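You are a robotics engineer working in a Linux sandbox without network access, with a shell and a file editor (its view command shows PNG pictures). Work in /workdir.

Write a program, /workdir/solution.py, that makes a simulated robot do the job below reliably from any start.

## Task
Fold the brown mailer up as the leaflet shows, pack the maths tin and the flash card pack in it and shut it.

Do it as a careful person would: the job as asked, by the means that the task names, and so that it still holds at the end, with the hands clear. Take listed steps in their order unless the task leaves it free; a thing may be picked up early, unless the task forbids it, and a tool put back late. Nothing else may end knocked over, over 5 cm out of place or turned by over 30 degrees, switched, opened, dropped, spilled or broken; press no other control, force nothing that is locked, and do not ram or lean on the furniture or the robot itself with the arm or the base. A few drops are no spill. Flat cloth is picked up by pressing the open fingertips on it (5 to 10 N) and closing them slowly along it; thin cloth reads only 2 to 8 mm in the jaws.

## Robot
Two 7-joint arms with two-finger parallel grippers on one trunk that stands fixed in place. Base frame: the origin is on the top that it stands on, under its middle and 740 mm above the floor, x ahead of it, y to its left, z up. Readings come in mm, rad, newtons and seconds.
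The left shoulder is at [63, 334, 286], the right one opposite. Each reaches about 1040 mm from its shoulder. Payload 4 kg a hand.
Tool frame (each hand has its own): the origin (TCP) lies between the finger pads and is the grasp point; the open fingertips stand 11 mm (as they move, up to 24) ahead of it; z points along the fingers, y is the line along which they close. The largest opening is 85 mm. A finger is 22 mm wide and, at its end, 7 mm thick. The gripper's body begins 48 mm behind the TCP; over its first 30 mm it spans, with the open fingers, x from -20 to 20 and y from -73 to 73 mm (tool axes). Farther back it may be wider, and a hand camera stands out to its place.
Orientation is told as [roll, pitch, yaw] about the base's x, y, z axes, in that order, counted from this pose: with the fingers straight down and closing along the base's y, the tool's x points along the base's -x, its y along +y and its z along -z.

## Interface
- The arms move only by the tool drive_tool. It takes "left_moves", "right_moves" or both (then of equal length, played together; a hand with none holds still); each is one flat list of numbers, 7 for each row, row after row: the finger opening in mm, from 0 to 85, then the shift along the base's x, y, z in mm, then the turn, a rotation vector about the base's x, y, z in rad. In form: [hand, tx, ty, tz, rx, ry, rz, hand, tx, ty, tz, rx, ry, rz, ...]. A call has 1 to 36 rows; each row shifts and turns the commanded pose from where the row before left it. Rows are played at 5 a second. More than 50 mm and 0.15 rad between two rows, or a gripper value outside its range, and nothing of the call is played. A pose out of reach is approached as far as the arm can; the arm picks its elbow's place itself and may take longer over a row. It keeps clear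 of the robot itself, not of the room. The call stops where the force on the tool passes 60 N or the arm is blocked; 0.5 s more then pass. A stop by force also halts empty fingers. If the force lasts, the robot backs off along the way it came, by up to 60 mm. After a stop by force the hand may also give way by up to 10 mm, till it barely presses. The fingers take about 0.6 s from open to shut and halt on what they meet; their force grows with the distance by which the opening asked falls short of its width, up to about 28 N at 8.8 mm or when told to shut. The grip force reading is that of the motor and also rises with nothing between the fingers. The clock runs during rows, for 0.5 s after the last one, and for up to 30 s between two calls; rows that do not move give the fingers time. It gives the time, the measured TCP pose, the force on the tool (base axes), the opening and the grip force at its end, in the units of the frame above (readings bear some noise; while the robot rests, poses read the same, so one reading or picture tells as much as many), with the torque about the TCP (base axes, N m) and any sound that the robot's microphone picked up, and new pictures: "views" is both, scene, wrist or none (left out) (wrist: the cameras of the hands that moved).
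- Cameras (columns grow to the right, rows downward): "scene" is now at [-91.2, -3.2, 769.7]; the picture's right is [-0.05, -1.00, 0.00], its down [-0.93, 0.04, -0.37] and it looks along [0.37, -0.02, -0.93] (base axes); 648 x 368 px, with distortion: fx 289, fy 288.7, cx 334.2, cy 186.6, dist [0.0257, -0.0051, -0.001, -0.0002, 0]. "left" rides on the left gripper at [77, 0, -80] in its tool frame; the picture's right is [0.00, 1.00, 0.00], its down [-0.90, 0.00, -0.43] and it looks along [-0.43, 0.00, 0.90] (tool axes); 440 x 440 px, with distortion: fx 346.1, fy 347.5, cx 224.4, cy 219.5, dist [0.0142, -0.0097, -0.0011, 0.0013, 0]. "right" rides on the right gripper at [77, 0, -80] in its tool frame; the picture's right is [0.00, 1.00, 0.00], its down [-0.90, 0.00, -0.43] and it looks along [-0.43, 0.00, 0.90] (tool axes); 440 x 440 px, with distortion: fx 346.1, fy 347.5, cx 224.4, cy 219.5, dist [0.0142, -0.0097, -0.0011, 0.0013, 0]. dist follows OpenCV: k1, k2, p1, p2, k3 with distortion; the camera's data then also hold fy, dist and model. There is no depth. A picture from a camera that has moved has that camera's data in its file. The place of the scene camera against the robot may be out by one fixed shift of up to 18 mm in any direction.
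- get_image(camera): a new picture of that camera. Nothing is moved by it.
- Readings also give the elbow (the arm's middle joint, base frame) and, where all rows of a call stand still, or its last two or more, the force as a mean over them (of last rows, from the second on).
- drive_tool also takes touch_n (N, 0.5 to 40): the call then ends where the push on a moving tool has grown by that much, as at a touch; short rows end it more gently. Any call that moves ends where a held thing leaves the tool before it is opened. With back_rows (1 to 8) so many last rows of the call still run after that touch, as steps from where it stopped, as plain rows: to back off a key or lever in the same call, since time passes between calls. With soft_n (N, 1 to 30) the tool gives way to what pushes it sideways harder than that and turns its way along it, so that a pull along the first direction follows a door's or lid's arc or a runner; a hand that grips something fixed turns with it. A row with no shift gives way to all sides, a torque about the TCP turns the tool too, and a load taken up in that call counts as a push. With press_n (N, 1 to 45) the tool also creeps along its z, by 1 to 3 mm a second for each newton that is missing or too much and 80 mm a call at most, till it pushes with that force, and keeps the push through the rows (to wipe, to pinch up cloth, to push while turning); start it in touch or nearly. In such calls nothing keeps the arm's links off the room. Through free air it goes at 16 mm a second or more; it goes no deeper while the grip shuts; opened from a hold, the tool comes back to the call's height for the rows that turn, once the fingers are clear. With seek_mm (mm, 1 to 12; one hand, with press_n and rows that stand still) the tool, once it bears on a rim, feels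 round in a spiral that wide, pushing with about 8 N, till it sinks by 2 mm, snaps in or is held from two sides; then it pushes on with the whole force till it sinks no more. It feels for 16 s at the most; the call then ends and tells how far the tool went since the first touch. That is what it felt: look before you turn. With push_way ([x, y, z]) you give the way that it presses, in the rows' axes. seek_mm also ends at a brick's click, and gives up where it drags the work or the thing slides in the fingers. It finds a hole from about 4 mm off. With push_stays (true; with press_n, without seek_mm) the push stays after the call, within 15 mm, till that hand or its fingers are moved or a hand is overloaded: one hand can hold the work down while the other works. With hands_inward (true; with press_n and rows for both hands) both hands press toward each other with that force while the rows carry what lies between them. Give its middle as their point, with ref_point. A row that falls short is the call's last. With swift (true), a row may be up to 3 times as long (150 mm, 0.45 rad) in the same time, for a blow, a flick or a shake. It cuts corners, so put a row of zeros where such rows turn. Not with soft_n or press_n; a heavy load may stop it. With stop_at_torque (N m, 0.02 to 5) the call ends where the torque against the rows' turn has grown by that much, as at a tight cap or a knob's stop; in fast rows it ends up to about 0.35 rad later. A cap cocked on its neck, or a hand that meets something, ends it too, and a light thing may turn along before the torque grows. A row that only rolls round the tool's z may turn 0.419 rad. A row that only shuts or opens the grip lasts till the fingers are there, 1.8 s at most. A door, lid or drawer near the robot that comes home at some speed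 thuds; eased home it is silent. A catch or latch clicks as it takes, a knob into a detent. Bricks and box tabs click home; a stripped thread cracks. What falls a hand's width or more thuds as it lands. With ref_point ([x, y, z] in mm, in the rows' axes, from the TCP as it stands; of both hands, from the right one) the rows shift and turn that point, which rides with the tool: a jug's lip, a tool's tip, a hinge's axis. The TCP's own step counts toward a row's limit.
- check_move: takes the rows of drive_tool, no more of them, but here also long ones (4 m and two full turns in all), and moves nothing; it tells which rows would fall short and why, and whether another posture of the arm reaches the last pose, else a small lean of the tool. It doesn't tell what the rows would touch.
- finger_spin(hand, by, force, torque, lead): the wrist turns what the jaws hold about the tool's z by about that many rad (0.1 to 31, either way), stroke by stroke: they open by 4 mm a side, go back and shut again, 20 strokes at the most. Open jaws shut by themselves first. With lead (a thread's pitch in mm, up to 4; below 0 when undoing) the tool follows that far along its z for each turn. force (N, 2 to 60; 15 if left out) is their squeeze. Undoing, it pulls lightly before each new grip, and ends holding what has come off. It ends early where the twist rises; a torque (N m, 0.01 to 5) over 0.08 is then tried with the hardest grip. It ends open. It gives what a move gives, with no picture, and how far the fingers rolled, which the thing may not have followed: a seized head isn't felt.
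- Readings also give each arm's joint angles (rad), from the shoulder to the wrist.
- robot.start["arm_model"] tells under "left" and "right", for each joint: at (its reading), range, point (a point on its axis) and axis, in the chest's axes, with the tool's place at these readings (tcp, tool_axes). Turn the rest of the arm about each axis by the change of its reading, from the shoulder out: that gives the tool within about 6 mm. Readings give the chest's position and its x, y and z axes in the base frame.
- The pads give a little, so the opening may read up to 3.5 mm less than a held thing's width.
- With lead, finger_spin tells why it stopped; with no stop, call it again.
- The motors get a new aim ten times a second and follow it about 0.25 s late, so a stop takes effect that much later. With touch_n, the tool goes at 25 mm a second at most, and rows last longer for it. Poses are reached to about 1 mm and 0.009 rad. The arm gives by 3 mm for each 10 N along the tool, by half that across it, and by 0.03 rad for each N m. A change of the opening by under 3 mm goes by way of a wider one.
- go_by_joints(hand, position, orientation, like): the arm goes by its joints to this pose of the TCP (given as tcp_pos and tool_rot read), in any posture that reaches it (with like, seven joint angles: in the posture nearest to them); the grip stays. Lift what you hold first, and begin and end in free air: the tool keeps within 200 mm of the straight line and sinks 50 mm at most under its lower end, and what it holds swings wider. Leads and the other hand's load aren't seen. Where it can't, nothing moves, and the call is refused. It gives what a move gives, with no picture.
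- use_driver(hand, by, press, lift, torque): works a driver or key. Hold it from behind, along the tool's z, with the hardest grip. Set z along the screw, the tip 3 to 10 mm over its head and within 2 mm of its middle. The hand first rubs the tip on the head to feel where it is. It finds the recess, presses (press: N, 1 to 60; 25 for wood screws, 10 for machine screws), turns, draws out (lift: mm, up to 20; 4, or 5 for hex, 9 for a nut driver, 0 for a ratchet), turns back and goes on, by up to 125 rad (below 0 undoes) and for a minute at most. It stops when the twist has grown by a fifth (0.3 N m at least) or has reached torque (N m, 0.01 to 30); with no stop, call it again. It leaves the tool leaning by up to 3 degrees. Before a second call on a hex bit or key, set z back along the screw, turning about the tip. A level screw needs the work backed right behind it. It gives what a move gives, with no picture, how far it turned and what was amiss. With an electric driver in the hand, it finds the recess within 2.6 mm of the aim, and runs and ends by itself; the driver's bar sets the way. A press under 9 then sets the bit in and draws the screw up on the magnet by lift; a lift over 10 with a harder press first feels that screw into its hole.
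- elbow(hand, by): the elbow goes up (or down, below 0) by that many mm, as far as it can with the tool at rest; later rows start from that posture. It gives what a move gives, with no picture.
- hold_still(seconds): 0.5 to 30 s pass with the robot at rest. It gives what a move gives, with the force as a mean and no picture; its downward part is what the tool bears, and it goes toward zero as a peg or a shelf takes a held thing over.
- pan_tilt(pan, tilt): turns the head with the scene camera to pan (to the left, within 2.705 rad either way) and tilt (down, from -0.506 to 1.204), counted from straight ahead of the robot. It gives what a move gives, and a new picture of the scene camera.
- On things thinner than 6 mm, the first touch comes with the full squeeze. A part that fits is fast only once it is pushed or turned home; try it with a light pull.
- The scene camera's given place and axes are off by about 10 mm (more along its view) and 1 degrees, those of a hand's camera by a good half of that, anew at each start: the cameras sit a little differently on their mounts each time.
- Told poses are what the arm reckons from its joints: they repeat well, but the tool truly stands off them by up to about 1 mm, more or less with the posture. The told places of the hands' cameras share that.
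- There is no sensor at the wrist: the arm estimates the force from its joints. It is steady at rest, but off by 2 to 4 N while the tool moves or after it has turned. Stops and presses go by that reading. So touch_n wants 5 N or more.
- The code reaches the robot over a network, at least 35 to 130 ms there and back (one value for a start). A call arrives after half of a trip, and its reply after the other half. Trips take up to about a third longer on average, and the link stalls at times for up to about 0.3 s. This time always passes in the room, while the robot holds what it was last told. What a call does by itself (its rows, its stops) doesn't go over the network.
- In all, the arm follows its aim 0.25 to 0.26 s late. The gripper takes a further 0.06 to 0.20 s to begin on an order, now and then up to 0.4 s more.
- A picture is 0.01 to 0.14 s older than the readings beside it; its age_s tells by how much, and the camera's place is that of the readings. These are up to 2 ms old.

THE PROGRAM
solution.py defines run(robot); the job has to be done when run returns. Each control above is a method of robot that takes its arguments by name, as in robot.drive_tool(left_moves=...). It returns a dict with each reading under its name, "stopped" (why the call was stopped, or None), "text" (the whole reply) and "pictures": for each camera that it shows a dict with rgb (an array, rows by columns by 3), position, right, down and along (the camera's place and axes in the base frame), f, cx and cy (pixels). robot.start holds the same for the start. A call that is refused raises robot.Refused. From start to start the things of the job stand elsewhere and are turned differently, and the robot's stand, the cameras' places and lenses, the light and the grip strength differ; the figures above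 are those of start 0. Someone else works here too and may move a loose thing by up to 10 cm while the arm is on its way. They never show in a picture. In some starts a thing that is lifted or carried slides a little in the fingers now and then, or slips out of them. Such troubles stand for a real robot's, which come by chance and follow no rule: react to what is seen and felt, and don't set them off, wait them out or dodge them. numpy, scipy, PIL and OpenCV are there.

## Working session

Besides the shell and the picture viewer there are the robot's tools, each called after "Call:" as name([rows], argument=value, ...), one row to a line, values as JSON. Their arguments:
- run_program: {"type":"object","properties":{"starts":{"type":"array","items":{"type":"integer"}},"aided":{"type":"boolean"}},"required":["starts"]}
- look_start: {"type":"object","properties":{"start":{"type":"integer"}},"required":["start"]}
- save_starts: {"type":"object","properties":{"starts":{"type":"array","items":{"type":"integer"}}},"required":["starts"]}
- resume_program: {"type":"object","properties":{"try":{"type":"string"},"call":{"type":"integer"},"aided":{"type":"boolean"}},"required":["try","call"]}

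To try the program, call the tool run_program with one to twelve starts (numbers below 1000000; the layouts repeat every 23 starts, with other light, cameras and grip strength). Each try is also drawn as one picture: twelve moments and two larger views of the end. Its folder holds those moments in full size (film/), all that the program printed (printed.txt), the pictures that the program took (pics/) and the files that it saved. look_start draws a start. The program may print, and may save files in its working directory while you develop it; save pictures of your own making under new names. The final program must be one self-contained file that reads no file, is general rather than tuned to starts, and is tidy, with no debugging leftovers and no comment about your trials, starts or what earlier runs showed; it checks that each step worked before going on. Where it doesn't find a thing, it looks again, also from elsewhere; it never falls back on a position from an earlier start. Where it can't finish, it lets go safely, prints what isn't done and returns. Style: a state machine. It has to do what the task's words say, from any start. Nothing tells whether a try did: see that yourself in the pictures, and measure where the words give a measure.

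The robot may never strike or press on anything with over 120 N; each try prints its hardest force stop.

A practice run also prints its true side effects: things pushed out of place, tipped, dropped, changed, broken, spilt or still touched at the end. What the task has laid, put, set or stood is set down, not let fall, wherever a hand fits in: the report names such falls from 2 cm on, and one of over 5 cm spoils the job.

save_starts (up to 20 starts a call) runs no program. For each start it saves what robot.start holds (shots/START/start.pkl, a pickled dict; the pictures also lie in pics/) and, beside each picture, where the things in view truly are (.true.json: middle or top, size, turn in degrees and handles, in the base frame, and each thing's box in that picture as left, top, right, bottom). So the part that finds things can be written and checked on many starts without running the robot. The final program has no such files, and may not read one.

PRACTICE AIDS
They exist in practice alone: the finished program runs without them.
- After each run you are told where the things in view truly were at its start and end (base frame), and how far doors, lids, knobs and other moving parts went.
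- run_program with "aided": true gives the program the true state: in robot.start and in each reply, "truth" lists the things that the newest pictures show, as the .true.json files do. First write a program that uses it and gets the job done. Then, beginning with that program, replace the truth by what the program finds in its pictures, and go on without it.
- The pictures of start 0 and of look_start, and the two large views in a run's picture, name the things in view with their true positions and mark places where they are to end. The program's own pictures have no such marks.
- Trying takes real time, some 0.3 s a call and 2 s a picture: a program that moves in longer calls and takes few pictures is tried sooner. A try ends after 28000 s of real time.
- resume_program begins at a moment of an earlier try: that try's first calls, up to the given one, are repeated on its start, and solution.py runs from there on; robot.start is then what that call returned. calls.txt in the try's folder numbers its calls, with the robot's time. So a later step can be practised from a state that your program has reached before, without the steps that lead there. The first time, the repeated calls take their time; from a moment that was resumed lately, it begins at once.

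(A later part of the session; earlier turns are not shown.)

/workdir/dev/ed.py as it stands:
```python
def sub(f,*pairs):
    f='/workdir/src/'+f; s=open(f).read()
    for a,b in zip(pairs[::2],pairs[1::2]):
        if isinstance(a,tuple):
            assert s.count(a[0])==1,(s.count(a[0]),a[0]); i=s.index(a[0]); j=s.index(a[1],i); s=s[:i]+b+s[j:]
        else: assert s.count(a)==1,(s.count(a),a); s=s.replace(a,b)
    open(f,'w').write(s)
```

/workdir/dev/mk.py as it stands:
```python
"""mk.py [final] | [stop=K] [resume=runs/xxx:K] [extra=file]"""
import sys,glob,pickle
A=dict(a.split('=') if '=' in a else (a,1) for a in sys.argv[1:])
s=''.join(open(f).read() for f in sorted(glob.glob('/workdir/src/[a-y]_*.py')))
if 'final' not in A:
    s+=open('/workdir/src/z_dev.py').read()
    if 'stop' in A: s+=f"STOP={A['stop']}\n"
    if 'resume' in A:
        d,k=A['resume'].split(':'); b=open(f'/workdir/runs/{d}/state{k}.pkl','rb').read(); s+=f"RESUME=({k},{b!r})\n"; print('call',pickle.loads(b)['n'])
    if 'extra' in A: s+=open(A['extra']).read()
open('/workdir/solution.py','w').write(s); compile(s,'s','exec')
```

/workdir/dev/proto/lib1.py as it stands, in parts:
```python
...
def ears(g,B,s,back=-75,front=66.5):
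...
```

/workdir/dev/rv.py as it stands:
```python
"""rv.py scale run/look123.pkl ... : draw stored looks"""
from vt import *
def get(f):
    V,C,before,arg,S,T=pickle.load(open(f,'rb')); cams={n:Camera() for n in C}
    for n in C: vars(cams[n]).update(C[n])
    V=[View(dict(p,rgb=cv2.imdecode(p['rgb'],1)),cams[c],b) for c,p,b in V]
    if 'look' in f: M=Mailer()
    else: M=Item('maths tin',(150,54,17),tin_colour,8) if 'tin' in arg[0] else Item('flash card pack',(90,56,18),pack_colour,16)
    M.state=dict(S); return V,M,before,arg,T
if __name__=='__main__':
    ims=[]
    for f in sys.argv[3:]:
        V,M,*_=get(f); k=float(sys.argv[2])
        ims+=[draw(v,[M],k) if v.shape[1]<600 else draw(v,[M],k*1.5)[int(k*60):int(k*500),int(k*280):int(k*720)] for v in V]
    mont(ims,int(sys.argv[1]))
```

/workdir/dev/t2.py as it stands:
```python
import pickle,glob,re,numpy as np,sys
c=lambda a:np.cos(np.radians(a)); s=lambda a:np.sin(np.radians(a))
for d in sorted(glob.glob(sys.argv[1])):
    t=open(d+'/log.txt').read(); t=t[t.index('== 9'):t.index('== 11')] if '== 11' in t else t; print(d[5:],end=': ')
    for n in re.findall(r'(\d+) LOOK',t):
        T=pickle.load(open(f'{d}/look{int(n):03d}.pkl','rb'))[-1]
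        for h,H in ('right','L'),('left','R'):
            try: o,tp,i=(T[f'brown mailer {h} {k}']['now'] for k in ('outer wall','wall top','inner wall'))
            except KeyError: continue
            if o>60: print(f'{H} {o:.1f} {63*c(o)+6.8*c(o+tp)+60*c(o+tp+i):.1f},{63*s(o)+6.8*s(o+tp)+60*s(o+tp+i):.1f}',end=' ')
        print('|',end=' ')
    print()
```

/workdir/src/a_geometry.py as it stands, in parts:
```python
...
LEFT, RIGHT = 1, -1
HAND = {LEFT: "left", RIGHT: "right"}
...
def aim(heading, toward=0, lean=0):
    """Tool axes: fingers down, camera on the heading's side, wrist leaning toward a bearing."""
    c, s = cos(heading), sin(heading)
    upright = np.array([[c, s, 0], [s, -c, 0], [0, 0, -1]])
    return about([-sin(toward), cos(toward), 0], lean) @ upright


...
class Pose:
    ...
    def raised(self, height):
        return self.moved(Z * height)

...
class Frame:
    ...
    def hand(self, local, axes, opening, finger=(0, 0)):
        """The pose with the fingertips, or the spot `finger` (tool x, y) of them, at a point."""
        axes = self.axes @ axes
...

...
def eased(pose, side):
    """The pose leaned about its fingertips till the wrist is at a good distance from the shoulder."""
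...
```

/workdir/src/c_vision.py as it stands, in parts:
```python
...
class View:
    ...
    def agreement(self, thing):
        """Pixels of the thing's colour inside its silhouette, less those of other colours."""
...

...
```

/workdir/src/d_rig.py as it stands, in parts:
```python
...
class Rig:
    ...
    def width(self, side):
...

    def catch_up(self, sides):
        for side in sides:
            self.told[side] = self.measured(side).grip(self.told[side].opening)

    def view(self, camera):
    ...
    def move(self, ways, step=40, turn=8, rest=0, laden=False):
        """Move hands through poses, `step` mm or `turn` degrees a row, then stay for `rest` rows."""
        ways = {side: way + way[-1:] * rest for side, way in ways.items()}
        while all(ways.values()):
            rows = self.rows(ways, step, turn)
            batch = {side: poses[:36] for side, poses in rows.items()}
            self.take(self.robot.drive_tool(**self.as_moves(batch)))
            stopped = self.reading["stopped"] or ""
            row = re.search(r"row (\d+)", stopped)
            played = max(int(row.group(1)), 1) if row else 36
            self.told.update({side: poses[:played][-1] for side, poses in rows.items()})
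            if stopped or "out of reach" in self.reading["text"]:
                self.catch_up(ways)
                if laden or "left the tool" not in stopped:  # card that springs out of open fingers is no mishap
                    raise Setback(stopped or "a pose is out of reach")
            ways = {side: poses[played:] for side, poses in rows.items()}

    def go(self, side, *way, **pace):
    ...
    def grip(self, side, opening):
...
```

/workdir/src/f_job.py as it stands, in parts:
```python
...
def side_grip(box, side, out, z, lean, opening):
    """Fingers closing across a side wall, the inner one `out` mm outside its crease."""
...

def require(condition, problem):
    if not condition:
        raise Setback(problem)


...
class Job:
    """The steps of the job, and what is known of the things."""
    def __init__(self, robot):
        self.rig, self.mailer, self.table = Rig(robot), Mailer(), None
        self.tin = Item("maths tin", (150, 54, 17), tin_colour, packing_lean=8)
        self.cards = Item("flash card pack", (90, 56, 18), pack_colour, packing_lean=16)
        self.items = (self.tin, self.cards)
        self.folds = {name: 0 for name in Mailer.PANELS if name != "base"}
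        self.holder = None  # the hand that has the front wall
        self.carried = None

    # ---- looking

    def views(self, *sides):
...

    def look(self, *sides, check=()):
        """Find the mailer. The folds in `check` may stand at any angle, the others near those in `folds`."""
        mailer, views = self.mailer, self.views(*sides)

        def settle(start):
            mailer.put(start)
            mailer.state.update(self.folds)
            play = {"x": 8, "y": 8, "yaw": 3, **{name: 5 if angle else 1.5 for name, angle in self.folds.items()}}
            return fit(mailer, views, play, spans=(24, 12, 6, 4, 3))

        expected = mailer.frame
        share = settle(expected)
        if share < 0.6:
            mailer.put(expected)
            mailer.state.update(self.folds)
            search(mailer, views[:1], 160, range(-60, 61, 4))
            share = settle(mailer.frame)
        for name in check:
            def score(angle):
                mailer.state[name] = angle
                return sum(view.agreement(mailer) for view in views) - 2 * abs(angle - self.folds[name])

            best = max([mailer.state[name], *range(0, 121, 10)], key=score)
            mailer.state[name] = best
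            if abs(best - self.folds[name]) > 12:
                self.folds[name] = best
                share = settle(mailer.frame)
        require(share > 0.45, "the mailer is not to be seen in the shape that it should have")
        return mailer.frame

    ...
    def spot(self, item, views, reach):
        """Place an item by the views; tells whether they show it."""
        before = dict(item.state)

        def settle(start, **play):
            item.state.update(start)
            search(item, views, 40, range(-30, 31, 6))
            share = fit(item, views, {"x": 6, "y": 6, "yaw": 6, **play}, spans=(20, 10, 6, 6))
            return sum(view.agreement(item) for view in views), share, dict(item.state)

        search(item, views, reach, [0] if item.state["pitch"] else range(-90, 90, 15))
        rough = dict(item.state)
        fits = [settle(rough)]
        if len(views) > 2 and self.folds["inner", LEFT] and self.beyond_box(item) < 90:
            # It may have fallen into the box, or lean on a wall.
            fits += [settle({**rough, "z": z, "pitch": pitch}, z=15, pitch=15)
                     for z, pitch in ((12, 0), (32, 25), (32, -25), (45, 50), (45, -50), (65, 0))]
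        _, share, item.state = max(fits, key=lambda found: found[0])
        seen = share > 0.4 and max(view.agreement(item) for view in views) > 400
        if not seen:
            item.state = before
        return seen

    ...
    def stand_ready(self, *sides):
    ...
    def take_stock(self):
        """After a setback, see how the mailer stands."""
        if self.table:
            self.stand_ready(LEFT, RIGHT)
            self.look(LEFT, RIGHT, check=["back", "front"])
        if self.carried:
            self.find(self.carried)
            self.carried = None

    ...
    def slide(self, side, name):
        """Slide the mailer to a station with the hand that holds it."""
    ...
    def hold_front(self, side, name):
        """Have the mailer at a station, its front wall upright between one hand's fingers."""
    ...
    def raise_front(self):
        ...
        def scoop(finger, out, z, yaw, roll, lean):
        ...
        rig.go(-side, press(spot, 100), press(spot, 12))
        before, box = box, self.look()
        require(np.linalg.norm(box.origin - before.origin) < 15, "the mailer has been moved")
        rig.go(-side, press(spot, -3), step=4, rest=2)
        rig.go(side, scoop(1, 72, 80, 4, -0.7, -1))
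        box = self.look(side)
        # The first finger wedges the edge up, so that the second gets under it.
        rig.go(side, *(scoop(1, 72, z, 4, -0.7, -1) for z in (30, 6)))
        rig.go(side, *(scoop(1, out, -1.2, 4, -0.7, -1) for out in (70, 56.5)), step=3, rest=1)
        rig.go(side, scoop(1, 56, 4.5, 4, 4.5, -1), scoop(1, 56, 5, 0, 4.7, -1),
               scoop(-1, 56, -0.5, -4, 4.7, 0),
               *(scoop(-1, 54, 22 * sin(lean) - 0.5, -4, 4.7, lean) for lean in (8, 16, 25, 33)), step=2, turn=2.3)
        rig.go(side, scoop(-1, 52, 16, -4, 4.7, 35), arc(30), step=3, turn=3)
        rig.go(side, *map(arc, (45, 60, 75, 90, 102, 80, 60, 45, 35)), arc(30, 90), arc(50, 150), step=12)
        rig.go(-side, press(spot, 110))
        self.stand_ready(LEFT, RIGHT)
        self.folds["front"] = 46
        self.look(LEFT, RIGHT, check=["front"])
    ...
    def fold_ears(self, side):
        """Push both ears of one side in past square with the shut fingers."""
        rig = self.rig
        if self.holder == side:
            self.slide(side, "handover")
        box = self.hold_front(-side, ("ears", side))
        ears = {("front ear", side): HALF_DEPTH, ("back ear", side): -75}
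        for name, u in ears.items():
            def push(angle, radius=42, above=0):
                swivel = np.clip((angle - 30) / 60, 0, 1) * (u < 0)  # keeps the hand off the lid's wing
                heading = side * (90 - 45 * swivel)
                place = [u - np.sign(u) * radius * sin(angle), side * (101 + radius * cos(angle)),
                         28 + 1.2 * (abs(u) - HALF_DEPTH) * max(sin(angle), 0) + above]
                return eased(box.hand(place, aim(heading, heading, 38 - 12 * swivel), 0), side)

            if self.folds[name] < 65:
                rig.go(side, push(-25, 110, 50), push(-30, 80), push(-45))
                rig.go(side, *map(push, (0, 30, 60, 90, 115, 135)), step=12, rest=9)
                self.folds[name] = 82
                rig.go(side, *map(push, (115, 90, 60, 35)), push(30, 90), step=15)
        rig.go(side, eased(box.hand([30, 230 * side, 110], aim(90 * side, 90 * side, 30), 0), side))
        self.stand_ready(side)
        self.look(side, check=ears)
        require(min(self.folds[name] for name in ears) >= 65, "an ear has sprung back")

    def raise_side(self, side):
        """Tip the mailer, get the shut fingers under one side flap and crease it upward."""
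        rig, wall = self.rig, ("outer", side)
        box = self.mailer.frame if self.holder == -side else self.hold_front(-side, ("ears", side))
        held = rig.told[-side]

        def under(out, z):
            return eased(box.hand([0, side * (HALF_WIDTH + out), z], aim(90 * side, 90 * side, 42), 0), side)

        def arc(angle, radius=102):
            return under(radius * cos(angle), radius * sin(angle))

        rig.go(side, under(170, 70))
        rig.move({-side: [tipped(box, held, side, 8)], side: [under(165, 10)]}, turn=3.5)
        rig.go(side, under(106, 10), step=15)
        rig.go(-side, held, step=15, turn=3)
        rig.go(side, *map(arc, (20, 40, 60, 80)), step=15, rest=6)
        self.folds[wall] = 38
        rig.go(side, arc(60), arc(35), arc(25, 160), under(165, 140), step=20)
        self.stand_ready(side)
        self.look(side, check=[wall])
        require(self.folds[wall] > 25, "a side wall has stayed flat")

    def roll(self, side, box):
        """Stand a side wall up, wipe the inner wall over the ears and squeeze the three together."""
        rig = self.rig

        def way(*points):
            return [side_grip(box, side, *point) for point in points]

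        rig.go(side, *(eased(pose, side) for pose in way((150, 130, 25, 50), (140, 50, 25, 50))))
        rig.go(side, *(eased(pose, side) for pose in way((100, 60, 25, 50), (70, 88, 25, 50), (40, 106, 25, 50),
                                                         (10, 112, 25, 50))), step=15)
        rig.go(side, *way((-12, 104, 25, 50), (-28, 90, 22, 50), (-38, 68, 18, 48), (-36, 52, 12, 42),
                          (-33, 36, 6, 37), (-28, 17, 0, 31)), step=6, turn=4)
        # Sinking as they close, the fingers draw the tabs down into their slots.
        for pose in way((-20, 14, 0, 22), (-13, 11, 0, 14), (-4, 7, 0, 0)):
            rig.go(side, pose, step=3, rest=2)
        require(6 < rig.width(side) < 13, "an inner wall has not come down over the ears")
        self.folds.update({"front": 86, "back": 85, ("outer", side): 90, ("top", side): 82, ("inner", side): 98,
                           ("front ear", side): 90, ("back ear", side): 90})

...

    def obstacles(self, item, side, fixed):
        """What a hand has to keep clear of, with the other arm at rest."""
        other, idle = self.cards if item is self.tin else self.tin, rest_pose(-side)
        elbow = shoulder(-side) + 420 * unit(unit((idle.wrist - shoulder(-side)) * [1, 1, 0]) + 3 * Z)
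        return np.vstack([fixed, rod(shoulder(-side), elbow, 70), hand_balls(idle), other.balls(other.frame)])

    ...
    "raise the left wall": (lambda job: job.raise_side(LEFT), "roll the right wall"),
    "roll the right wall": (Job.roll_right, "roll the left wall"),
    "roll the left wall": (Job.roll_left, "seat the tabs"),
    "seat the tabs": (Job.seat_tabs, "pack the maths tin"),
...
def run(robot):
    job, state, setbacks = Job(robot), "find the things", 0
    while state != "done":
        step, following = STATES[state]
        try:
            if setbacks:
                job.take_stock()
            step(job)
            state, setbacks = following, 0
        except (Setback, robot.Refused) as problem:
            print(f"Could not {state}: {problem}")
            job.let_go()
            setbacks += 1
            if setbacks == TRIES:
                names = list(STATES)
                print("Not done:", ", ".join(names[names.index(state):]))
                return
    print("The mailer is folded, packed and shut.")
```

```bash
cd /workdir; for s in 1 3 4 14 5 7; do echo "# $s"; awk '/== 8/{c++} c==1' runs/048_start$s/log.txt | awk '/== 9/{exit} 1' | grep -E 'roll:|LOOK' | sed 's/ q [-0-9,]*//g' | sed -n '2p;5,9p' | cut -c1-170; done; echo; awk '/== 9/,/== 11/' runs/048_start5/log.txt | grep -E 'roll:|click' | sed 's/ q [-0-9,]*//g'; python3 dev/t2.py 'runs/048_*5'; grep -B6 -m1 '!! raise_front' runs/048_start6/log.txt | cut -c1-150
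```

```text
# 1
136 LOOK 1 1.00 233,-10,15 err 1,1,0 front=91/90 back=85 feL=82/86 beL=82/82 oL=37/37 feR=82/86 beR=82/80 oR=37/36
141 . 289.9 dr roll:1104 r p 258,-101,42 F 6,-10,5 w 31.2 
142 . 291.2 dr roll:1108 r p 259,-104,41 F 6,-11,11 w 25.9 
143 . 292.6 dr roll:1108 r p 259,-106,41 F 4,-11,20 w 22.1 
144 . 293.9 dr roll:1108 r p 259,-106,41 F 0,-8,30 w 22.1 
156 LOOK 3 0.83 229,-4,15 err -1,3,0 front=84/84 back=84 feL=82/81 beL=83 oL=37/36 feR=79/90 beR=82/90 oR=59/90 tR=0/70 iR=0/109
# 3
149 LOOK 1 0.99 231,-10,16 err 1,0,0 front=92/90 back=85 feL=82/86 beL=82/79 oL=36/34 feR=82/86 beR=82/80 oR=36/35
154 . 305.8 dr roll:1104 r p 258,-101,42 F 1,-1,-1 w 31.2 
155 . 307.1 dr roll:1108 r p 258,-104,41 F 2,-3,4 w 25.2 
156 . 308.5 dr roll:1108 r p 258,-105,42 F -2,-1,11 w 22.0 
157 . 309.8 dr roll:1108 r p 259,-106,42 F -3,2,22 w 21.2 
170 LOOK 3 0.87 230,-6,15 err 1,0,0 front=83/84 back=84 feL=82/82 beL=81 oL=33/33 feR=78/90 beR=82/90 oR=70/90 tR=0/70 iR=0/109
# 4
149 LOOK 1 0.98 230,-12,15 err 1,0,0 front=92/90 back=85 feL=82/86 beL=82/81 oL=38/38 feR=82/85 beR=82/79 oR=37/35
154 . 318.1 dr roll:1104 r p 256,-104,40 F 1,10,8 w 31.6 
155 . 319.4 dr roll:1108 r p 256,-106,39 F 0,12,11 w 25.6 
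156 . 321.3 dr roll:1108 r p 257,-108,40 F -1,10,18 w 21.2 
157 . 322.9 dr roll:1108 r p 257,-109,40 F -5,13,25 w 20.0 
170 LOOK 3 0.85 228,-10,15 err 0,2,0 front=84/84 back=87 feL=83/82 beL=81 oL=34/33 feR=79/90 beR=82/90 oR=39/90 tR=0/79 iR=0/100
# 14
180 LOOK 1 1.00 232,-10,15 err 1,-1,0 front=92/90 back=90 feL=82/86 beL=82/80 oL=38/38 feR=82/86 beR=82/79 oR=38/36
185 . 378.5 dr roll:1104 r p 256,-101,40 F -6,1,5 w 36.4 
186 . 379.9 dr roll:1108 r p 256,-104,40 F -4,-1,12 w 25.2 
187 . 381.2 dr roll:1108 r p 256,-104,41 F -7,3,21 w 23.9 
188 . 382.6 dr roll:1108 r p 256,-105,41 F -10,5,30 w 23.7 
200 LOOK 3 0.80 232,-21,13 err 0,1,0 front=53/52 back=71 feL=81/83 beL=81/79 oL=37/37 feR=81/83 beR=82/79 oR=50/50 tR=-0/49 iR=-0/45
# 5
148 LOOK 1 1.00 231,-13,15 err 3,-1,0 front=91/90 back=85 feL=82/86 beL=82/78 oL=37/38 feR=82/85 beR=82/80 oR=37/35
153 . 318.6 dr roll:1104 r p 252,-105,39 F -3,1,-5 w 30.9 
154 . 320.4 dr roll:1108 r p 253,-108,37 F -2,2,-5 w 22.5 
154 !! roll:1108 stopped in row 4 (right hand): the held thing left the tool; t
155 . 322.3 dr roll:1108 r p 256,-110,35 F -1,0,-4 w 14.1 
155 !! roll:1108 stopped in row 4 (right hand): the held thing left the tool; t
# 7
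149 LOOK 1 0.99 230,-15,15 err 2,-1,0 front=92/90 back=90 feL=82/86 beL=82/79 oL=38/38 feR=82/85 beR=82/78 oR=37/36
154 . 321.9 dr roll:1104 r p 255,-107,41 F -3,-1,3 w 31.2 
155 . 323.3 dr roll:1108 r p 255,-109,39 F -5,3,6 w 24.4 
156 . 325.2 dr roll:1108 r p 256,-112,40 F -4,1,15 w 17.7 
157 . 326.6 dr roll:1108 r p 257,-115,39 F -6,-2,26 w 9.6 

162 . 335.3 dr roll:1101 l p 306,283,64 F 1,-1,-4 w 50.4 
163 . 338.3 dr roll:1102 l p 272,157,126 F 1,1,-5 w 50.4 
164 . 342.9 dr roll:1104 l p 258,104,47 F 1,-1,0 w 31.5 
165 . 344.3 dr roll:1108 l p 259,109,44 F 0,-2,1 w 22.5 
166 . 346.2 dr roll:1108 l p 259,112,44 F 0,-2,6 w 16.4 
167 . 347.6 dr roll:1108 l p 260,114,43 F -1,1,17 w 9.2 
172 . 354.6 dr seat_tabs:1154 l p 264,110,125 F 0,0,-4 w 0.0 r p 208,-88,119 F -2,0,-5 w 0.0 click, click
048_start5: R 90.0 -6.3,5.2 | L 89.8 -7.7,5.4 R 90.0 -7.4,5.0 | L 89.9 -7.7,5.4 R 90.0 -7.4,4.2 | L 89.7 -12.3,6.3 R 89.6 -7.4,4.4 | L 89.9 -7.6,5.4 R 89.6 -7.5,4.5 | 
30 . 78.9 dr raise_front:981 r p 210,12,28 F 1,-4,24 w 0.0 q 50,35,-13,132,-16,2,-128 
31 . 81.2 dr raise_front:982 l p 360,74,100 F 2,3,0 w 60.0 q 28,30,-18,113,16,39,-58 
33 LOOK 2 0.96 211,49,5 err 0,-1,-1
34 . 82.8 dr raise_front:985 l p 360,74,26 F 2,3,0 w 60.0 q 31,39,-14,116,22,27,-63 
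35 . 85.2 dr raise_front:986 l p 357,74,19 F 20,6,-3 w 59.7 q 35,39,-11,118,23,24,-67 
36 . 86.4 dr raise_front:987 l p 348,72,20 F 0,2,0 w 60.0 q 33,38,-12,120,22,22,-65 
36 !! raise_front:987 stopped in row 3 (right hand): the force on the tool passed its limit at 60 N (the readings are from after the stop); the comman
```

```bash
cd /workdir; for d in runs/048*; do echo $d $(grep -m4 -E 'raise_front:98[1567]' $d/log.txt | grep -v '!!'| awk '{print $8,"F"$10,($6=="r"||NR==1)?$14:"","|"}'); done; grep -m1 -A3 -B12 '!! raise_front' runs/048_start6/log.txt | cut -c1-330 | head -7; ls runs/048_start6/pics | sed -n 12,22p
```

```text
runs/048_start1 206,-40,28 F-3,4,19 66,35,-1,130,-39,1,-136 | 368,-39,25 F8,-9,0 31,42,-19,111,26,31,-47 | 359,-42,20 F14,-5,1 33,41,-17,114,27,28,-49 | 363,-46,24 F10,-6,-3 16,61,-31,82,10,70,-32 |
runs/048_start12 283,55,28 F2,-2,16 43,40,-12,116,-14,17,-111 | 418,146,25 F1,-2,2 | 410,142,19 F8,2,1 | 413,148,24 F5,1,-1 |
runs/048_start14 194,150,28 F-5,-4,20 78,41,6,111,-22,15,-152 | 356,167,26 F1,0,-9 | 345,168,20 F10,0,-9 | 350,172,24 F4,0,-8 |
runs/048_start3 263,14,28 F0,-4,15 40,37,-14,124,-14,12,-110 | 400,105,25 F0,3,0 | 391,102,20 F6,8,2 | 393,108,24 F3,5,1 |
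runs/048_start4 199,24,28 F0,1,28 43,35,-18,137,-28,-1,-107 | 342,-54,26 F1,8,6 36,39,-12,116,20,27,-71 | 333,-51,20 F12,6,5 39,39,-10,118,20,24,-74 | 336,-57,24 F4,7,7 3,57,-36,100,5,50,-51 |
runs/048_start5 239,64,29 F-3,-6,17 73,36,10,124,-44,8,-138 | 400,39,26 F0,-1,-3 | 390,44,19 F7,-4,-2 | 395,46,23 F1,1,-9 |
runs/048_start6 210,12,28 F1,-4,24 50,35,-13,132,-16,2,-128 | 360,74,26 F2,3,0 | 357,74,19 F20,6,-3 | 348,72,20 F0,2,0 |
runs/048_start7 164,-33,28 F-2,-2,26 47,34,-19,141,-14,-4,-121 | 301,56,26 F4,2,-2 | 291,52,19 F12,5,-1 | 295,59,24 F8,2,-5 |
== 2 raise the front wall from call 22 t 64.7
23 . 70.0 go stand_ready:844 l p 390,219,209 F 0,3,2 w 85.1 q -15,25,-18,103,-18,70,-48 
24 . 73.1 go stand_ready:844 r p 389,-220,210 F 2,-1,0 w 85.1 q -15,25,-17,104,-19,70,-48 
27 LOOK 3 0.94 211,48,5 err 0,-2,-1
28 . 76.8 dr raise_front:978 r p 210,13,34 F 2,0,2 w 0.0 q 50,34,-13,132,-16,4,-129 
29 LOOK 1 0.99 211,48,5 err 0,-2,-1
30 . 78.9 dr raise_front:981 r p 210,12,28 F 1,-4,24 w 0.0 q 50,35,-13,132,-16,2,-128 
009_left.png
011_left.json
011_left.png
014_left.json
014_left.png
017_left.json
017_left.png
021_right.json
021_right.png
023_right.json
023_right.png
```

```bash
cd /workdir; awk '/== 9/,/== 10/' runs/048_start3/log.txt | grep -E 'roll|LOOK|slide' | sed 's/ q [-0-9,]*//g' | cut -c1-180 | head -9; echo; awk '/== 8/{c++} c==2' runs/048_start14/log.txt | grep -E 'roll|LOOK|slide' | sed 's/ q [-0-9,]*//g' | cut -c1-180; ls runs/048_start14/film runs/048_start3/film | tr '\n' ' '
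```

```text
== 9 roll the left wall from call 192 t 376.6
193 . 378.8 dr slide:879 r p 198,-101,36 F 3,-2,-7 w 9.2 
195 LOOK 2 0.95 227,0,-16 err 1,0,0 front=85/84 back=88/88 feL=82/82 beL=82/80 oL=24 feR=90/90 beR=90/90 oR=90/90 tR=82/75 iR=98/105
196 . 382.4 dr roll:1101 l p 303,268,58 F 0,2,0 w 50.5 
197 . 386.1 dr roll:1102 l p 269,145,120 F 0,3,0 w 50.5 
198 . 389.9 dr roll:1104 l p 256,99,85 F -1,5,12 w 56.8 
198 !! roll:1104 stopped in row 17 (left hand): the force on the tool passed its limit at 64 N (the readings are from after the stop); the commanded pose is now the measured one
211 LOOK 3 0.99 227,-1,-16 err 1,0,0 front=90/84 back=85 feL=82/82 beL=83/81 oL=43/44 iL=-3/-8 feR=84/90 beR=88 oR=90/90 tR=81/75 iR=98/104
== 9 roll the left wall from call 211 t 413.6

== 8 roll the right wall from call 200 t 407.4
202 LOOK 1 0.79 228,-21,13 err -4,1,0 front=47/52 back=73/72 feL=84/83 beL=82 oL=39 feR=82/83 beR=82/79 oR=38/50 tR=0/49 iR=0/45
205 . 415.5 dr slide:879 r p 339,-62,50 F -6,-2,2 w 2.8 
208 LOOK 2 0.69 222,-16,14 err -6,-4,-1 tilt 3 front=77/82 back=66/66 feL=81/83 beL=82/79 oL=38/37 feR=82/83 beR=82/79 oR=38/50 tR=0/49 iR=0/45
209 . 420.9 dr roll_right:1121 l p 190,88,91 F 1,1,-5 w 85.3 
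210 . 424.2 dr roll_right:1122 l p 206,90,72 F 1,1,10 w 86.4 
211 LOOK 1 0.79 225,-12,15 err 1,1,1 tilt 2 front=84/81 back=85/87 feL=82/84 beL=82/81 oL=37/35 feR=82/83 beR=82/84 oR=39/50 tR=0/50 iR=0/44
212 . 426.5 dr roll_right:1126 r p 314,-68,54 F -4,-1,4 w 40.5 
213 . 429.4 dr roll_right:1127 r p 309,-200,190 F -5,-1,5 w 50.4 
214 . 432.5 dr roll:1101 r p 289,-287,58 F -4,0,7 w 50.4 
215 . 435.5 dr roll:1102 r p 258,-161,120 F -4,-2,6 w 50.4 
216 . 439.7 dr roll:1104 r p 244,-102,77 F -6,-3,6 w 58.8 
216 !! roll:1104 stopped in row 19 (right hand): the force on the tool passed its limit at 60 N (the readings are from after the stop); the commanded pose is now the measured one
228 LOOK 3 0.80 224,-29,13 err 0,1,0 front=53/53 back=72 feL=78/75 beL=78 oL=17/17 feR=80/82 beR=82/79 oR=49/50 tR=-0/53 iR=-0/46
runs/048_start14/film: 00_0s.png 01_42s.png 02_93s.png 03_139s.png 04_197s.png 05_258s.png 06_355s.png 07_407s.png 08_447s.png 09_479s.png 10_539s.png 11_600s.png  runs/048_start3/film: 00_0s.png 01_69s.png 02_114s.png 03_183s.png 04_266s.png 05_328s.png 06_379s.png 07_441s.png 08_507s.png 09_580s.png 10_616s.png 11_656s.png 
```

```bash
cd /workdir; awk '/== 8/{c++} c==2' runs/048_start3/log.txt | awk '/== 9/{exit} 1' | grep -E 'roll|LOOK|slide' | sed 's/ q [-0-9,]*//g' | cut -c1-180; grep -h -E 'roll:1104' runs/048*/log.txt | awk '{print $6,$8,$10,$12}' | tr '\n' ';'; python3 dev/rv.py 2 1 048_start3/look195.pkl 048_start14/look208.pkl
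```

```text
== 8 roll the right wall from call 170 t 334.3
172 LOOK 1 0.77 230,-6,15 err 1,0,0 front=85/84 back=84/84 feL=83/82 beL=82/78 oL=35 feR=81/90 beR=82/90 oR=40/90 tR=0/70 iR=0/109
175 . 341.8 dr slide:879 r p 321,-66,56 F 1,0,-5 w 2.8 
178 LOOK 2 0.85 231,-9,15 err 1,0,0 front=90/89 back=84/84 feL=83/84 beL=82/78 oL=33/33 feR=82/90 beR=82/90 oR=38/90 tR=0/69 iR=0/109
179 . 347.0 dr roll_right:1121 l p 197,94,91 F 0,2,0 w 84.8 
180 . 350.3 dr roll_right:1122 l p 211,98,71 F -3,3,15 w 86.5 
181 LOOK 1 0.68 229,2,15 err -2,11,0 front=91/90 back=85 feL=82/83 beL=82/78 oL=35/16 feR=82/90 beR=82/90 oR=38/90 tR=0/70 iR=0/109
182 . 352.8 dr roll_right:1126 r p 315,-67,55 F 1,0,-4 w 40.0 
183 . 355.6 dr roll_right:1127 r p 320,-192,191 F 1,1,-4 w 50.5 
184 . 359.3 dr roll:1101 r p 302,-280,58 F -1,0,-7 w 50.8 
185 . 362.3 dr roll:1102 r p 269,-154,120 F 3,1,-6 w 50.8 
186 . 367.0 dr roll:1104 r p 256,-101,40 F 1,-1,-6 w 31.2 
187 . 368.3 dr roll:1108 r p 257,-105,37 F 1,-1,-5 w 22.5 
188 . 369.7 dr roll:1108 r p 258,-107,37 F 0,0,3 w 16.0 
189 . 371.0 dr roll:1108 r p 258,-110,36 F 2,-3,11 w 9.2 
190 . 372.1 dr roll_right:1130 l p 211,98,100 F 0,3,0 w 84.8 
190 !! roll_right:1130 stopped in row 3 (left hand): the held thing left the tool; th
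191 . 373.2 dr roll_right:1130 l p 242,106,182 F 0,0,0 w 84.8 
r 258,-101,42 6,-10,5 31.2;r 255,-104,40 7,-10,2 30.8;l 254,98,39 -2,-3,-2 31.2;r 256,-104,40 6,1,1 30.7;l 254,106,40 0,-3,2 31.6;r 256,-101,40 -6,1,5 36.4;r 244,-102,77 -6,-3,6 58.8;row (right the on;r 252,-112,52 -4,-2,7 54.7;row (right the thing;r 252,-110,52 -4,-2,7 51.7;row (right the thing;r 258,-101,42 1,-1,-1 31.2;r 256,-101,40 1,-1,-6 31.2;l 256,99,85 -1,5,12 56.8;row (left the on;l 256,102,40 -1,2,2 31.2;r 256,-104,40 1,10,8 31.6;r 256,-104,40 2,8,5 31.2;l 253,96,40 4,-2,5 31.2;r 252,-105,39 -3,1,-5 30.9;l 258,104,47 1,-1,0 31.5;r 252,-102,41 2,0,2 31.5;l 255,102,41 2,4,3 31.2;r 255,-107,41 -3,-1,3 31.2;l 256,107,40 4,1,-2 31.7;Traceback (most recent call last):
  File "/workdir/dev/rv.py", line 13, in <module>
    V,M,*_=get(f); k=float(sys.argv[2])
           ~~~^^^
  File "/workdir/dev/rv.py", line 4, in get
    V,C,before,arg,S,T=pickle.load(open(f,'rb')); cams={n:Camera() for n in C}
                                   ~~~~^^^^^^^^
FileNotFoundError: [Errno 2] No such file or directory: '048_start3/look195.pkl'
```

View /workdir/pics/a.png

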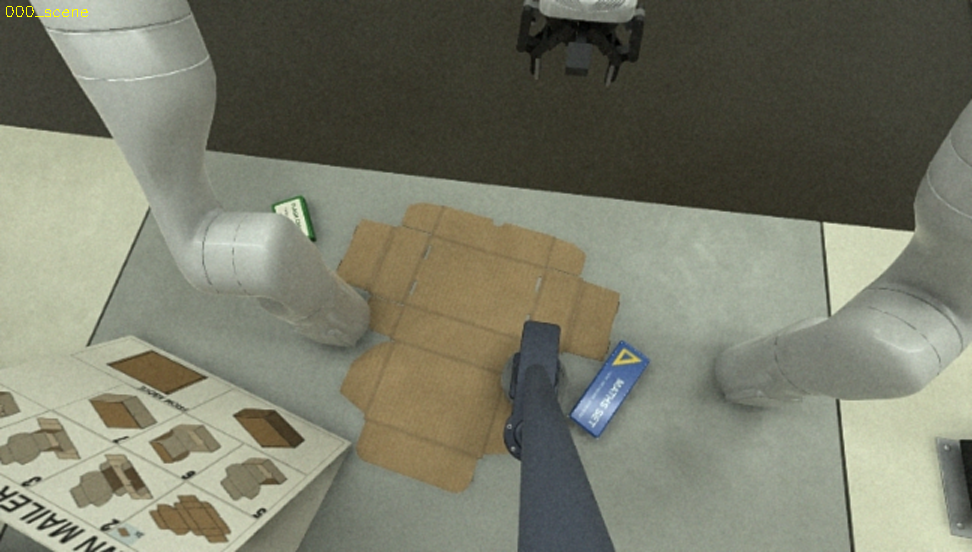

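```bash
cd /workdir; cat dev/rv.py; python3 dev/rv.py 2 1 runs/048_start3/look178.pkl runs/048_start3/look181.pkl runs/048_start3/look195.pkl; sed -n '/^175 /,/^181 /p' runs/048_start3/log.txt | cut -c1-150; grep -h -B1 -A2 -m1 'roll_right:1121' runs/048_start3/log.txt | cut -c1-150
```

```text
"""rv.py scale run/look123.pkl ... : draw stored looks"""
from vt import *
def get(f):
    V,C,before,arg,S,T=pickle.load(open(f,'rb')); cams={n:Camera() for n in C}
    for n in C: vars(cams[n]).update(C[n])
    V=[View(dict(p,rgb=cv2.imdecode(p['rgb'],1)),cams[c],b) for c,p,b in V]
    if 'look' in f: M=Mailer()
    else: M=Item('maths tin',(150,54,17),tin_colour,8) if 'tin' in arg[0] else Item('flash card pack',(90,56,18),pack_colour,16)
    M.state=dict(S); return V,M,before,arg,T
if __name__=='__main__':
    ims=[]
    for f in sys.argv[3:]:
        V,M,*_=get(f); k=float(sys.argv[2])
        ims+=[draw(v,[M],k) if v.shape[1]<600 else draw(v,[M],k*1.5)[int(k*60):int(k*500),int(k*280):int(k*720)] for v in V]
    mont(ims,int(sys.argv[1]))
175 . 341.8 dr slide:879 r p 321,-66,56 F 1,0,-5 w 2.8 q 29,35,-10,117,-8,33,-107 
176 . 343.1 dr hold_front:905 r p 315,-67,55 F 2,0,-2 w 2.8 q 32,31,-9,124,-7,22,-109 
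178 LOOK 2 0.85 231,-9,15 err 1,0,0 front=90/89 back=84/84 feL=83/84 beL=82/78 oL=33/33 feR=82/90 beR=82/90 oR=38/90 tR=0/69 iR=0/109
179 . 347.0 dr roll_right:1121 l p 197,94,91 F 0,2,0 w 84.8 q 60,19,0,135,0,26,-164 
180 . 350.3 dr roll_right:1122 l p 211,98,71 F -3,3,15 w 86.5 q 61,23,5,136,-6,21,-154 
181 LOOK 1 0.68 229,2,15 err -2,11,0 front=91/90 back=85 feL=82/83 beL=82/78 oL=35/16 feR=82/90 beR=82/90 oR=38/90 tR=0/70 iR=0/109
146 LOOK 2 0.97 232,-10,15 err 1,0,0 front=91/89 back=64/64 feL=83/85 beL=82/79 oL=38/39 feR=82/85 beR=82/79 oR=36/38
147 . 286.6 dr roll_right:1121 l p 197,92,89 F -1,2,0 w 84.8 q 60,19,0,135,-1,25,-163 
148 . 289.9 dr roll_right:1122 l p 213,95,68 F 1,4,12 w 87.5 q 59,23,3,136,-4,20,-158 
149 LOOK 1 0.99 231,-10,16 err 1,0,0 front=92/90 back=85 feL=82/86 beL=82/79 oL=36/34 feR=82/86 beR=82/80 oR=36/35
```

View /workdir/pics/a.png

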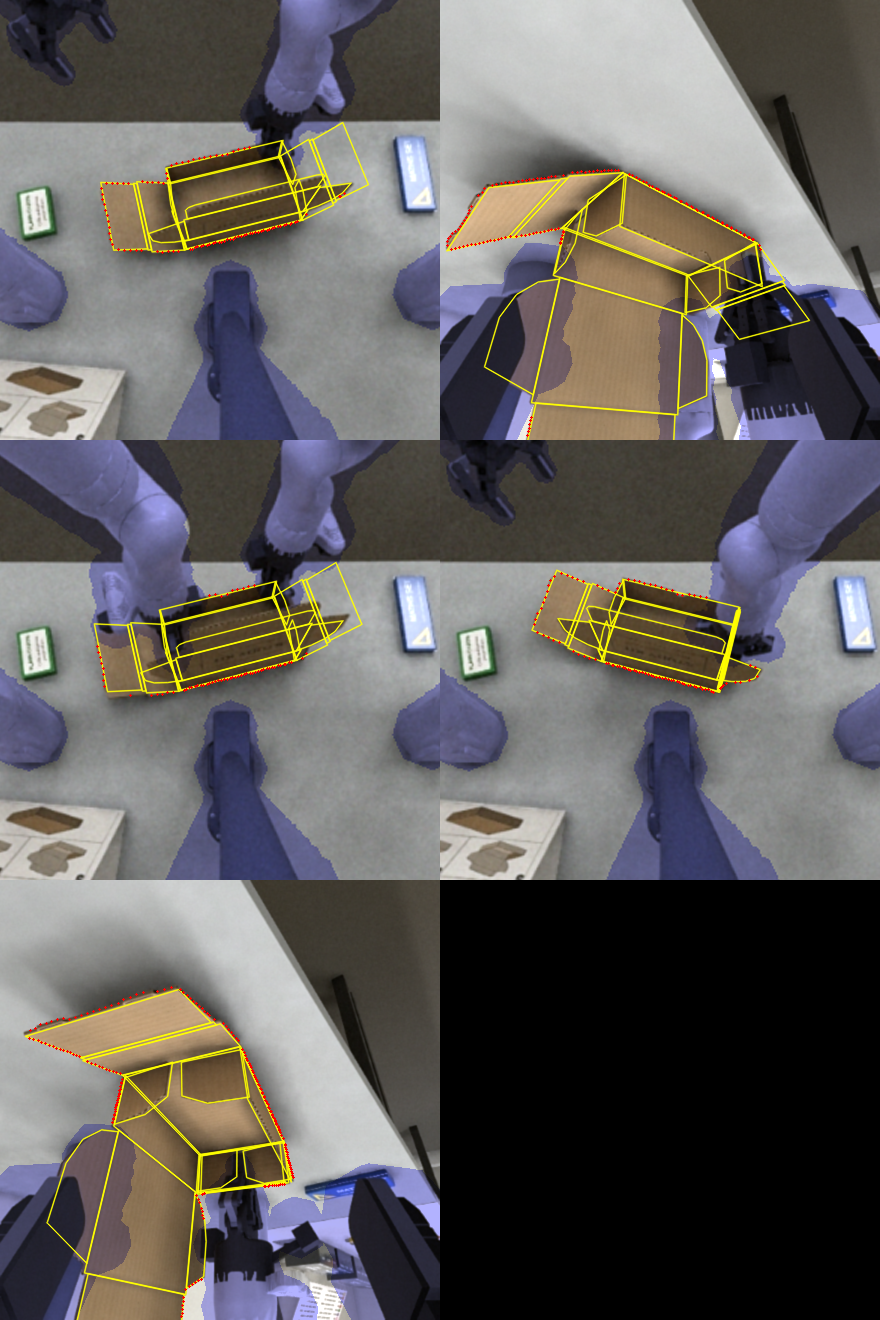

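```bash
cd /workdir; python3 - <<'E'
import sys; sys.path.insert(0,'dev')
from ed import sub
sub('d_rig.py','''    def catch_up(self, sides):
        for side in sides:
''','''    def catch_up(self, sides=HAND):
        for side in sides:
''','self.catch_up(ways)','self.catch_up(HAND if stopped else ways)')
sub('f_job.py',('''    def look(self, *sides, check=()):''','''        mailer, views = self.mailer'''),'''    def look(self, *sides, check=()):
        """Find the mailer, its folds near the angles in `folds`.

        Each entry of `check` is a fold that may stand at any angle, or a list of shapes to choose from.
        """
''',('''        for name in check:
''','''        require(share > 0.45'''),'''        for doubt in check:
            def misfit(shape):
                return max(abs(angle - self.folds[name]) for name, angle in shape.items())

            def score(shape):
                mailer.state.update(shape)
                return sum(view.agreement(mailer) for view in views) - 2 * misfit(shape)

            shapes = doubt if isinstance(doubt, list) else [{doubt: angle} for angle in range(0, 121, 10)]
            fitted = {name: mailer.state[name] for name in shapes[0]}
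            best = max([fitted, *shapes], key=score)
            mailer.state.update(fitted)
            if misfit(best) > 12:
                self.folds.update(best)
                share = settle(mailer.frame)
''','''        self.carried = None

    # ---- looking''','''        self.carried = None
        self.doubts = []  # what to check if the present step breaks off

    # ---- looking''','check=["back", "front"])','check=[*self.doubts, "back", "front", *self.doubts])',
'''            state, setbacks = following, 0
''','''            state, setbacks, job.doubts = following, 0, []
''','''        for name, u in ears.items():
''','''        self.doubts = list(ears)
        for name, u in ears.items():
''','''        held = rig.told[-side]

        def under(out, z)''','''        held, self.doubts = rig.told[-side], [wall]

        def under(out, z)''',
'''def require(condition''','''def wall_shapes(side):
    """A side wall raised but straight, sprung back from being rolled, and rolled."""
    return [{("outer", side): outer, ("top", side): top, ("inner", side): inner}
            for outer, top, inner in ((22, 0, 0), (42, 0, 0), (46, 25, 20), (46, 47, 54), (90, 81, 98))]


def require(condition''',
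('''    def roll(self, side, box):''','''    def obstacles('''),'''    def rolled(self, side):
        return self.folds["inner", side] > 80

    def roll_wall(self, side):
        """Roll a side wall over its ears, while the other hand keeps the front and back walls upright."""
        rig, self.doubts = self.rig, [wall_shapes(s) for s in HAND]
        if self.rolled(side):
            return
        if self.rolled(-side):
            if rig.width(-side) > 13:
                self.straddle(-side, self.mailer.frame)
            rig.grip(-side, 0)
            self.slide(-side, ("roll", side))
            self.wipe_over(side, self.look(side))
            self.release_walls(LEFT, RIGHT)
            return
        box = self.hold_front(side, ("roll", side))

        def on_ears(u, z):
            return box.hand([u, -108 * side, z], aim(-90 * side), 85)

        rig.go(-side, on_ears(30, 170), on_ears(-4, 140), on_ears(-6, 80))
        rig.go(-side, on_ears(-6, 66), on_ears(0, 63), on_ears(8, 58), on_ears(8, 54), step=3)
        self.folds["back"] = 85
        box = self.look(check=["back"])
        require(self.mailer.state["back"] > 78, "the back wall is not held upright")
        rig.grip(side, 40)
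        rig.go(side, rig.told[side].raised(100), box.hand([40, 200 * side, 170], aim(45 * side), 40))
        self.wipe_over(side, box)
        self.holder = None
        rig.go(-side, on_ears(8, 120), on_ears(40, 170))
        self.stand_ready(-side)

    def wipe_over(self, side, box):
        """Stand a side wall up and wipe the inner wall down inside it."""
        rig = self.rig

        def way(*points):
            return [side_grip(box, side, *point) for point in points]

        if self.folds["top", side] < 35:
            raising = way((150, 130, 25, 20), (142, 28, 25, 20), (112, 34, 25, 20), (95, 60, 25, 50), (70, 88, 25, 50),
                          (40, 106, 25, 50), (10, 112, 25, 50))
            bending = way((-12, 104, 25, 50), (-28, 90, 22, 50))
        else:  # creased already: the outer finger does the raising
            raising = way((70, 170, 40, 85), (40, 90, 55, 85), (0, 92, 55, 85), (-17, 107, 55, 85), (-32, 115, 55, 85))
            bending = way((-48, 117, 55, 85), (-48, 92, 38, 68))
        rig.go(side, *(eased(pose, side) for pose in raising[:2]))
        rig.go(side, *(eased(pose, side) for pose in raising[2:]), step=15)
        rig.go(side, *bending, *way((-38, 68, 18, 48), (-36, 52, 12, 42), (-33, 36, 6, 37), (-28, 17, 0, 31)),
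               step=6, turn=4)
        self.squeeze(side, box)
        self.folds.update({**wall_shapes(side)[-1], "front": 86, "back": 85,
                           ("front ear", side): 90, ("back ear", side): 90})

    def straddle(self, side, box):
        """Take a rolled wall between the fingers from above."""
        self.rig.go(side, eased(side_grip(box, side, -28, 140, 0, 40), side), side_grip(box, side, -28, 80, 0, 40))
        self.rig.go(side, side_grip(box, side, -28, 17, 0, 36), step=15)
        self.squeeze(side, box)

    def squeeze(self, side, box):
        """Shut the fingers on a rolled wall, then slide them down it lightly to draw its tabs into their slots."""
        rig = self.rig
        for out, z, opening in ((-20, 19, 22), (-13, 21, 14), (-4, 23, 0)):
            rig.go(side, side_grip(box, side, out, z, 0, opening), step=5, rest=2)
        require(6 < rig.width(side) < 13, "an inner wall has not come down over the ears")
        rig.grip(side, rig.width(side) - 3.7)
        rig.go(side, rig.told[side].raised(-14), step=3, rest=1)

    def release_walls(self, *sides):
        self.rig.move({side: [self.rig.told[side].grip(35).raised(z) for z in (0, 0, 0, 100)] for side in sides})

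    def seat_tabs(self):
        """Press on both wall tops till the four tabs have clicked into their slots."""
        rig = self.rig
        for side in (RIGHT, LEFT):
            self.roll_wall(side)
        for squeezed in (None, LEFT, RIGHT):
            if squeezed:
                self.straddle(squeezed, self.look())
                self.release_walls(squeezed)
            box = self.look()
            for heights, step in (([95, 75], 40), ([62], 4), ([95], 20)):
                rig.move({side: [box.hand([5, 103 * side, height], aim(0), 0) for height in heights]
                          for side in HAND}, step=step)
            if rig.clicks >= 4:
                break
        self.stand_ready(LEFT, RIGHT)
        self.look(LEFT, RIGHT, check=self.doubts)
        require(self.rolled(LEFT) and self.rolled(RIGHT), "a side wall has come undone")
        require(rig.clicks >= 4, "not all of the tabs have clicked home")

''','(Job.roll_right,','(lambda job: job.roll_wall(RIGHT),','(Job.roll_left,','(lambda job: job.roll_wall(LEFT),','self.folds["inner", LEFT] and self.beyond','self.rolled(LEFT) and self.beyond')
E
cd dev; python3 dry.py 14 9; cd ..; python3 dev/mk.py resume=048_start14:8 stop=10; grep '== 8' runs/048_start5/log.txt; grep -h -B1 -A3 'roll_right:1130\b' runs/048_start5/log.txt | cut -c1-100 | head
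```

```text
call 174
== 8 roll the right wall from call 142 t 291.5
156 . 323.8 dr roll:1108 r p 256,-110,34 F -4,3,7 w 9.2 q 58,31,14,135,-26,16,-7 
157 . 325.2 dr roll_right:1130 l p 241,103,188 F 0,-1,-3 w 85.3 q 61,7,11,124,-2,49,-154 
158 . 328.7 dr stand_ready:843 l p 391,218,216 F -1,0,-5 w 85.3 q -4,24,-2,103,-24,74,-42 
== 9 roll the left wall from call 158 t 328.7
159 . 330.9 dr slide:879 r p 203,-89,34 F 0,-3,12 w 9.2 q 75,31,21,138,-40,16,-33 Traceback (most recent call last):
  File "/workdir/dev/dry.py", line 46, in <module>
    for n in map(int,sys.argv[1:]) if sys.argv[1:] else range(23): print(dry(n),flush=True)
                                                                         ~~~^^^
  File "/workdir/dev/dry.py", line 40, in dry
    if not jig or 'pack' in name or 'room' in name: STATES[name][0](j)
                                                    ~~~~~~~~~~~~~~~^^^
  File "<string>", line 1399, in <lambda>
  File "<string>", line 1138, in roll_wall
  File "<string>", line 1161, in wipe_over
  File "<string>", line 1177, in squeeze
  File "<string>", line 561, in grip
  File "<string>", line 558, in go
  File "<string>", line 546, in move
  File "/workdir/dev/dry.py", line 20, in drive_tool
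    r=r[i]; assert np.linalg.norm(r[1:4])<=50 and np.linalg.norm(r[4:])<=.15 and 0<=r[0]<=85
                   ^^^^^^^^^^^^^^^^^^^^^^^^^^^^^^^^^^^^^^^^^^^^^^^^^^^^^^^^^^^^^^^^^^^^^^^^^
AssertionError
```

```bash
cd /workdir; python3 - <<'E'
import sys; sys.path.insert(0,'dev')
from ed import sub
sub('f_job.py','rig.grip(side, rig.width(side) - 3.7)','rig.grip(side, 5.5)','rig.go(side, rig.told[side].raised(-14), step=3, rest=1)','rig.go(side, *map(rig.told[side].raised, (-15, -15, -15, -12)), step=3)',
'''        rig.go(side, *(scoop(1, out, -1.2, 4, -0.7, -1) for out in (70, 56.5)), step=3, rest=1)
''','''        low = -1.2 if scoop(1, 72, 0, 4, -0.7, -1).place[0] < self.table.edge else 0.5  # not to catch on the table's edge
        rig.go(side, *(scoop(1, out, low, 4, -0.7, -1) for out in (70, 56.5)), step=3, rest=1)
''')
E
cd dev; python3 dry.py 14 9; cd ..; python3 dev/mk.py resume=048_start5:8 stop=10
```

```text
14 460s m(174,-182,-56)l8>260,-340,30 m(260,-340,30)l8>box f(229,561,25)l0>box [shut:1379 hands 4]
9 488s f(74,208,-142)r8>180,320,0 m(177,-522,64)l-46>180,-260,60 2s m(180,-260,60)l0>box f(180,320,0)r8>box [raise_side:1101 wristr 238] [raise_side:1102 wristr 238] [wipe_over:1160 wristr 246] [wipe_over:1160 wristl 246] [shut:1379 hands 4]
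call 142
```

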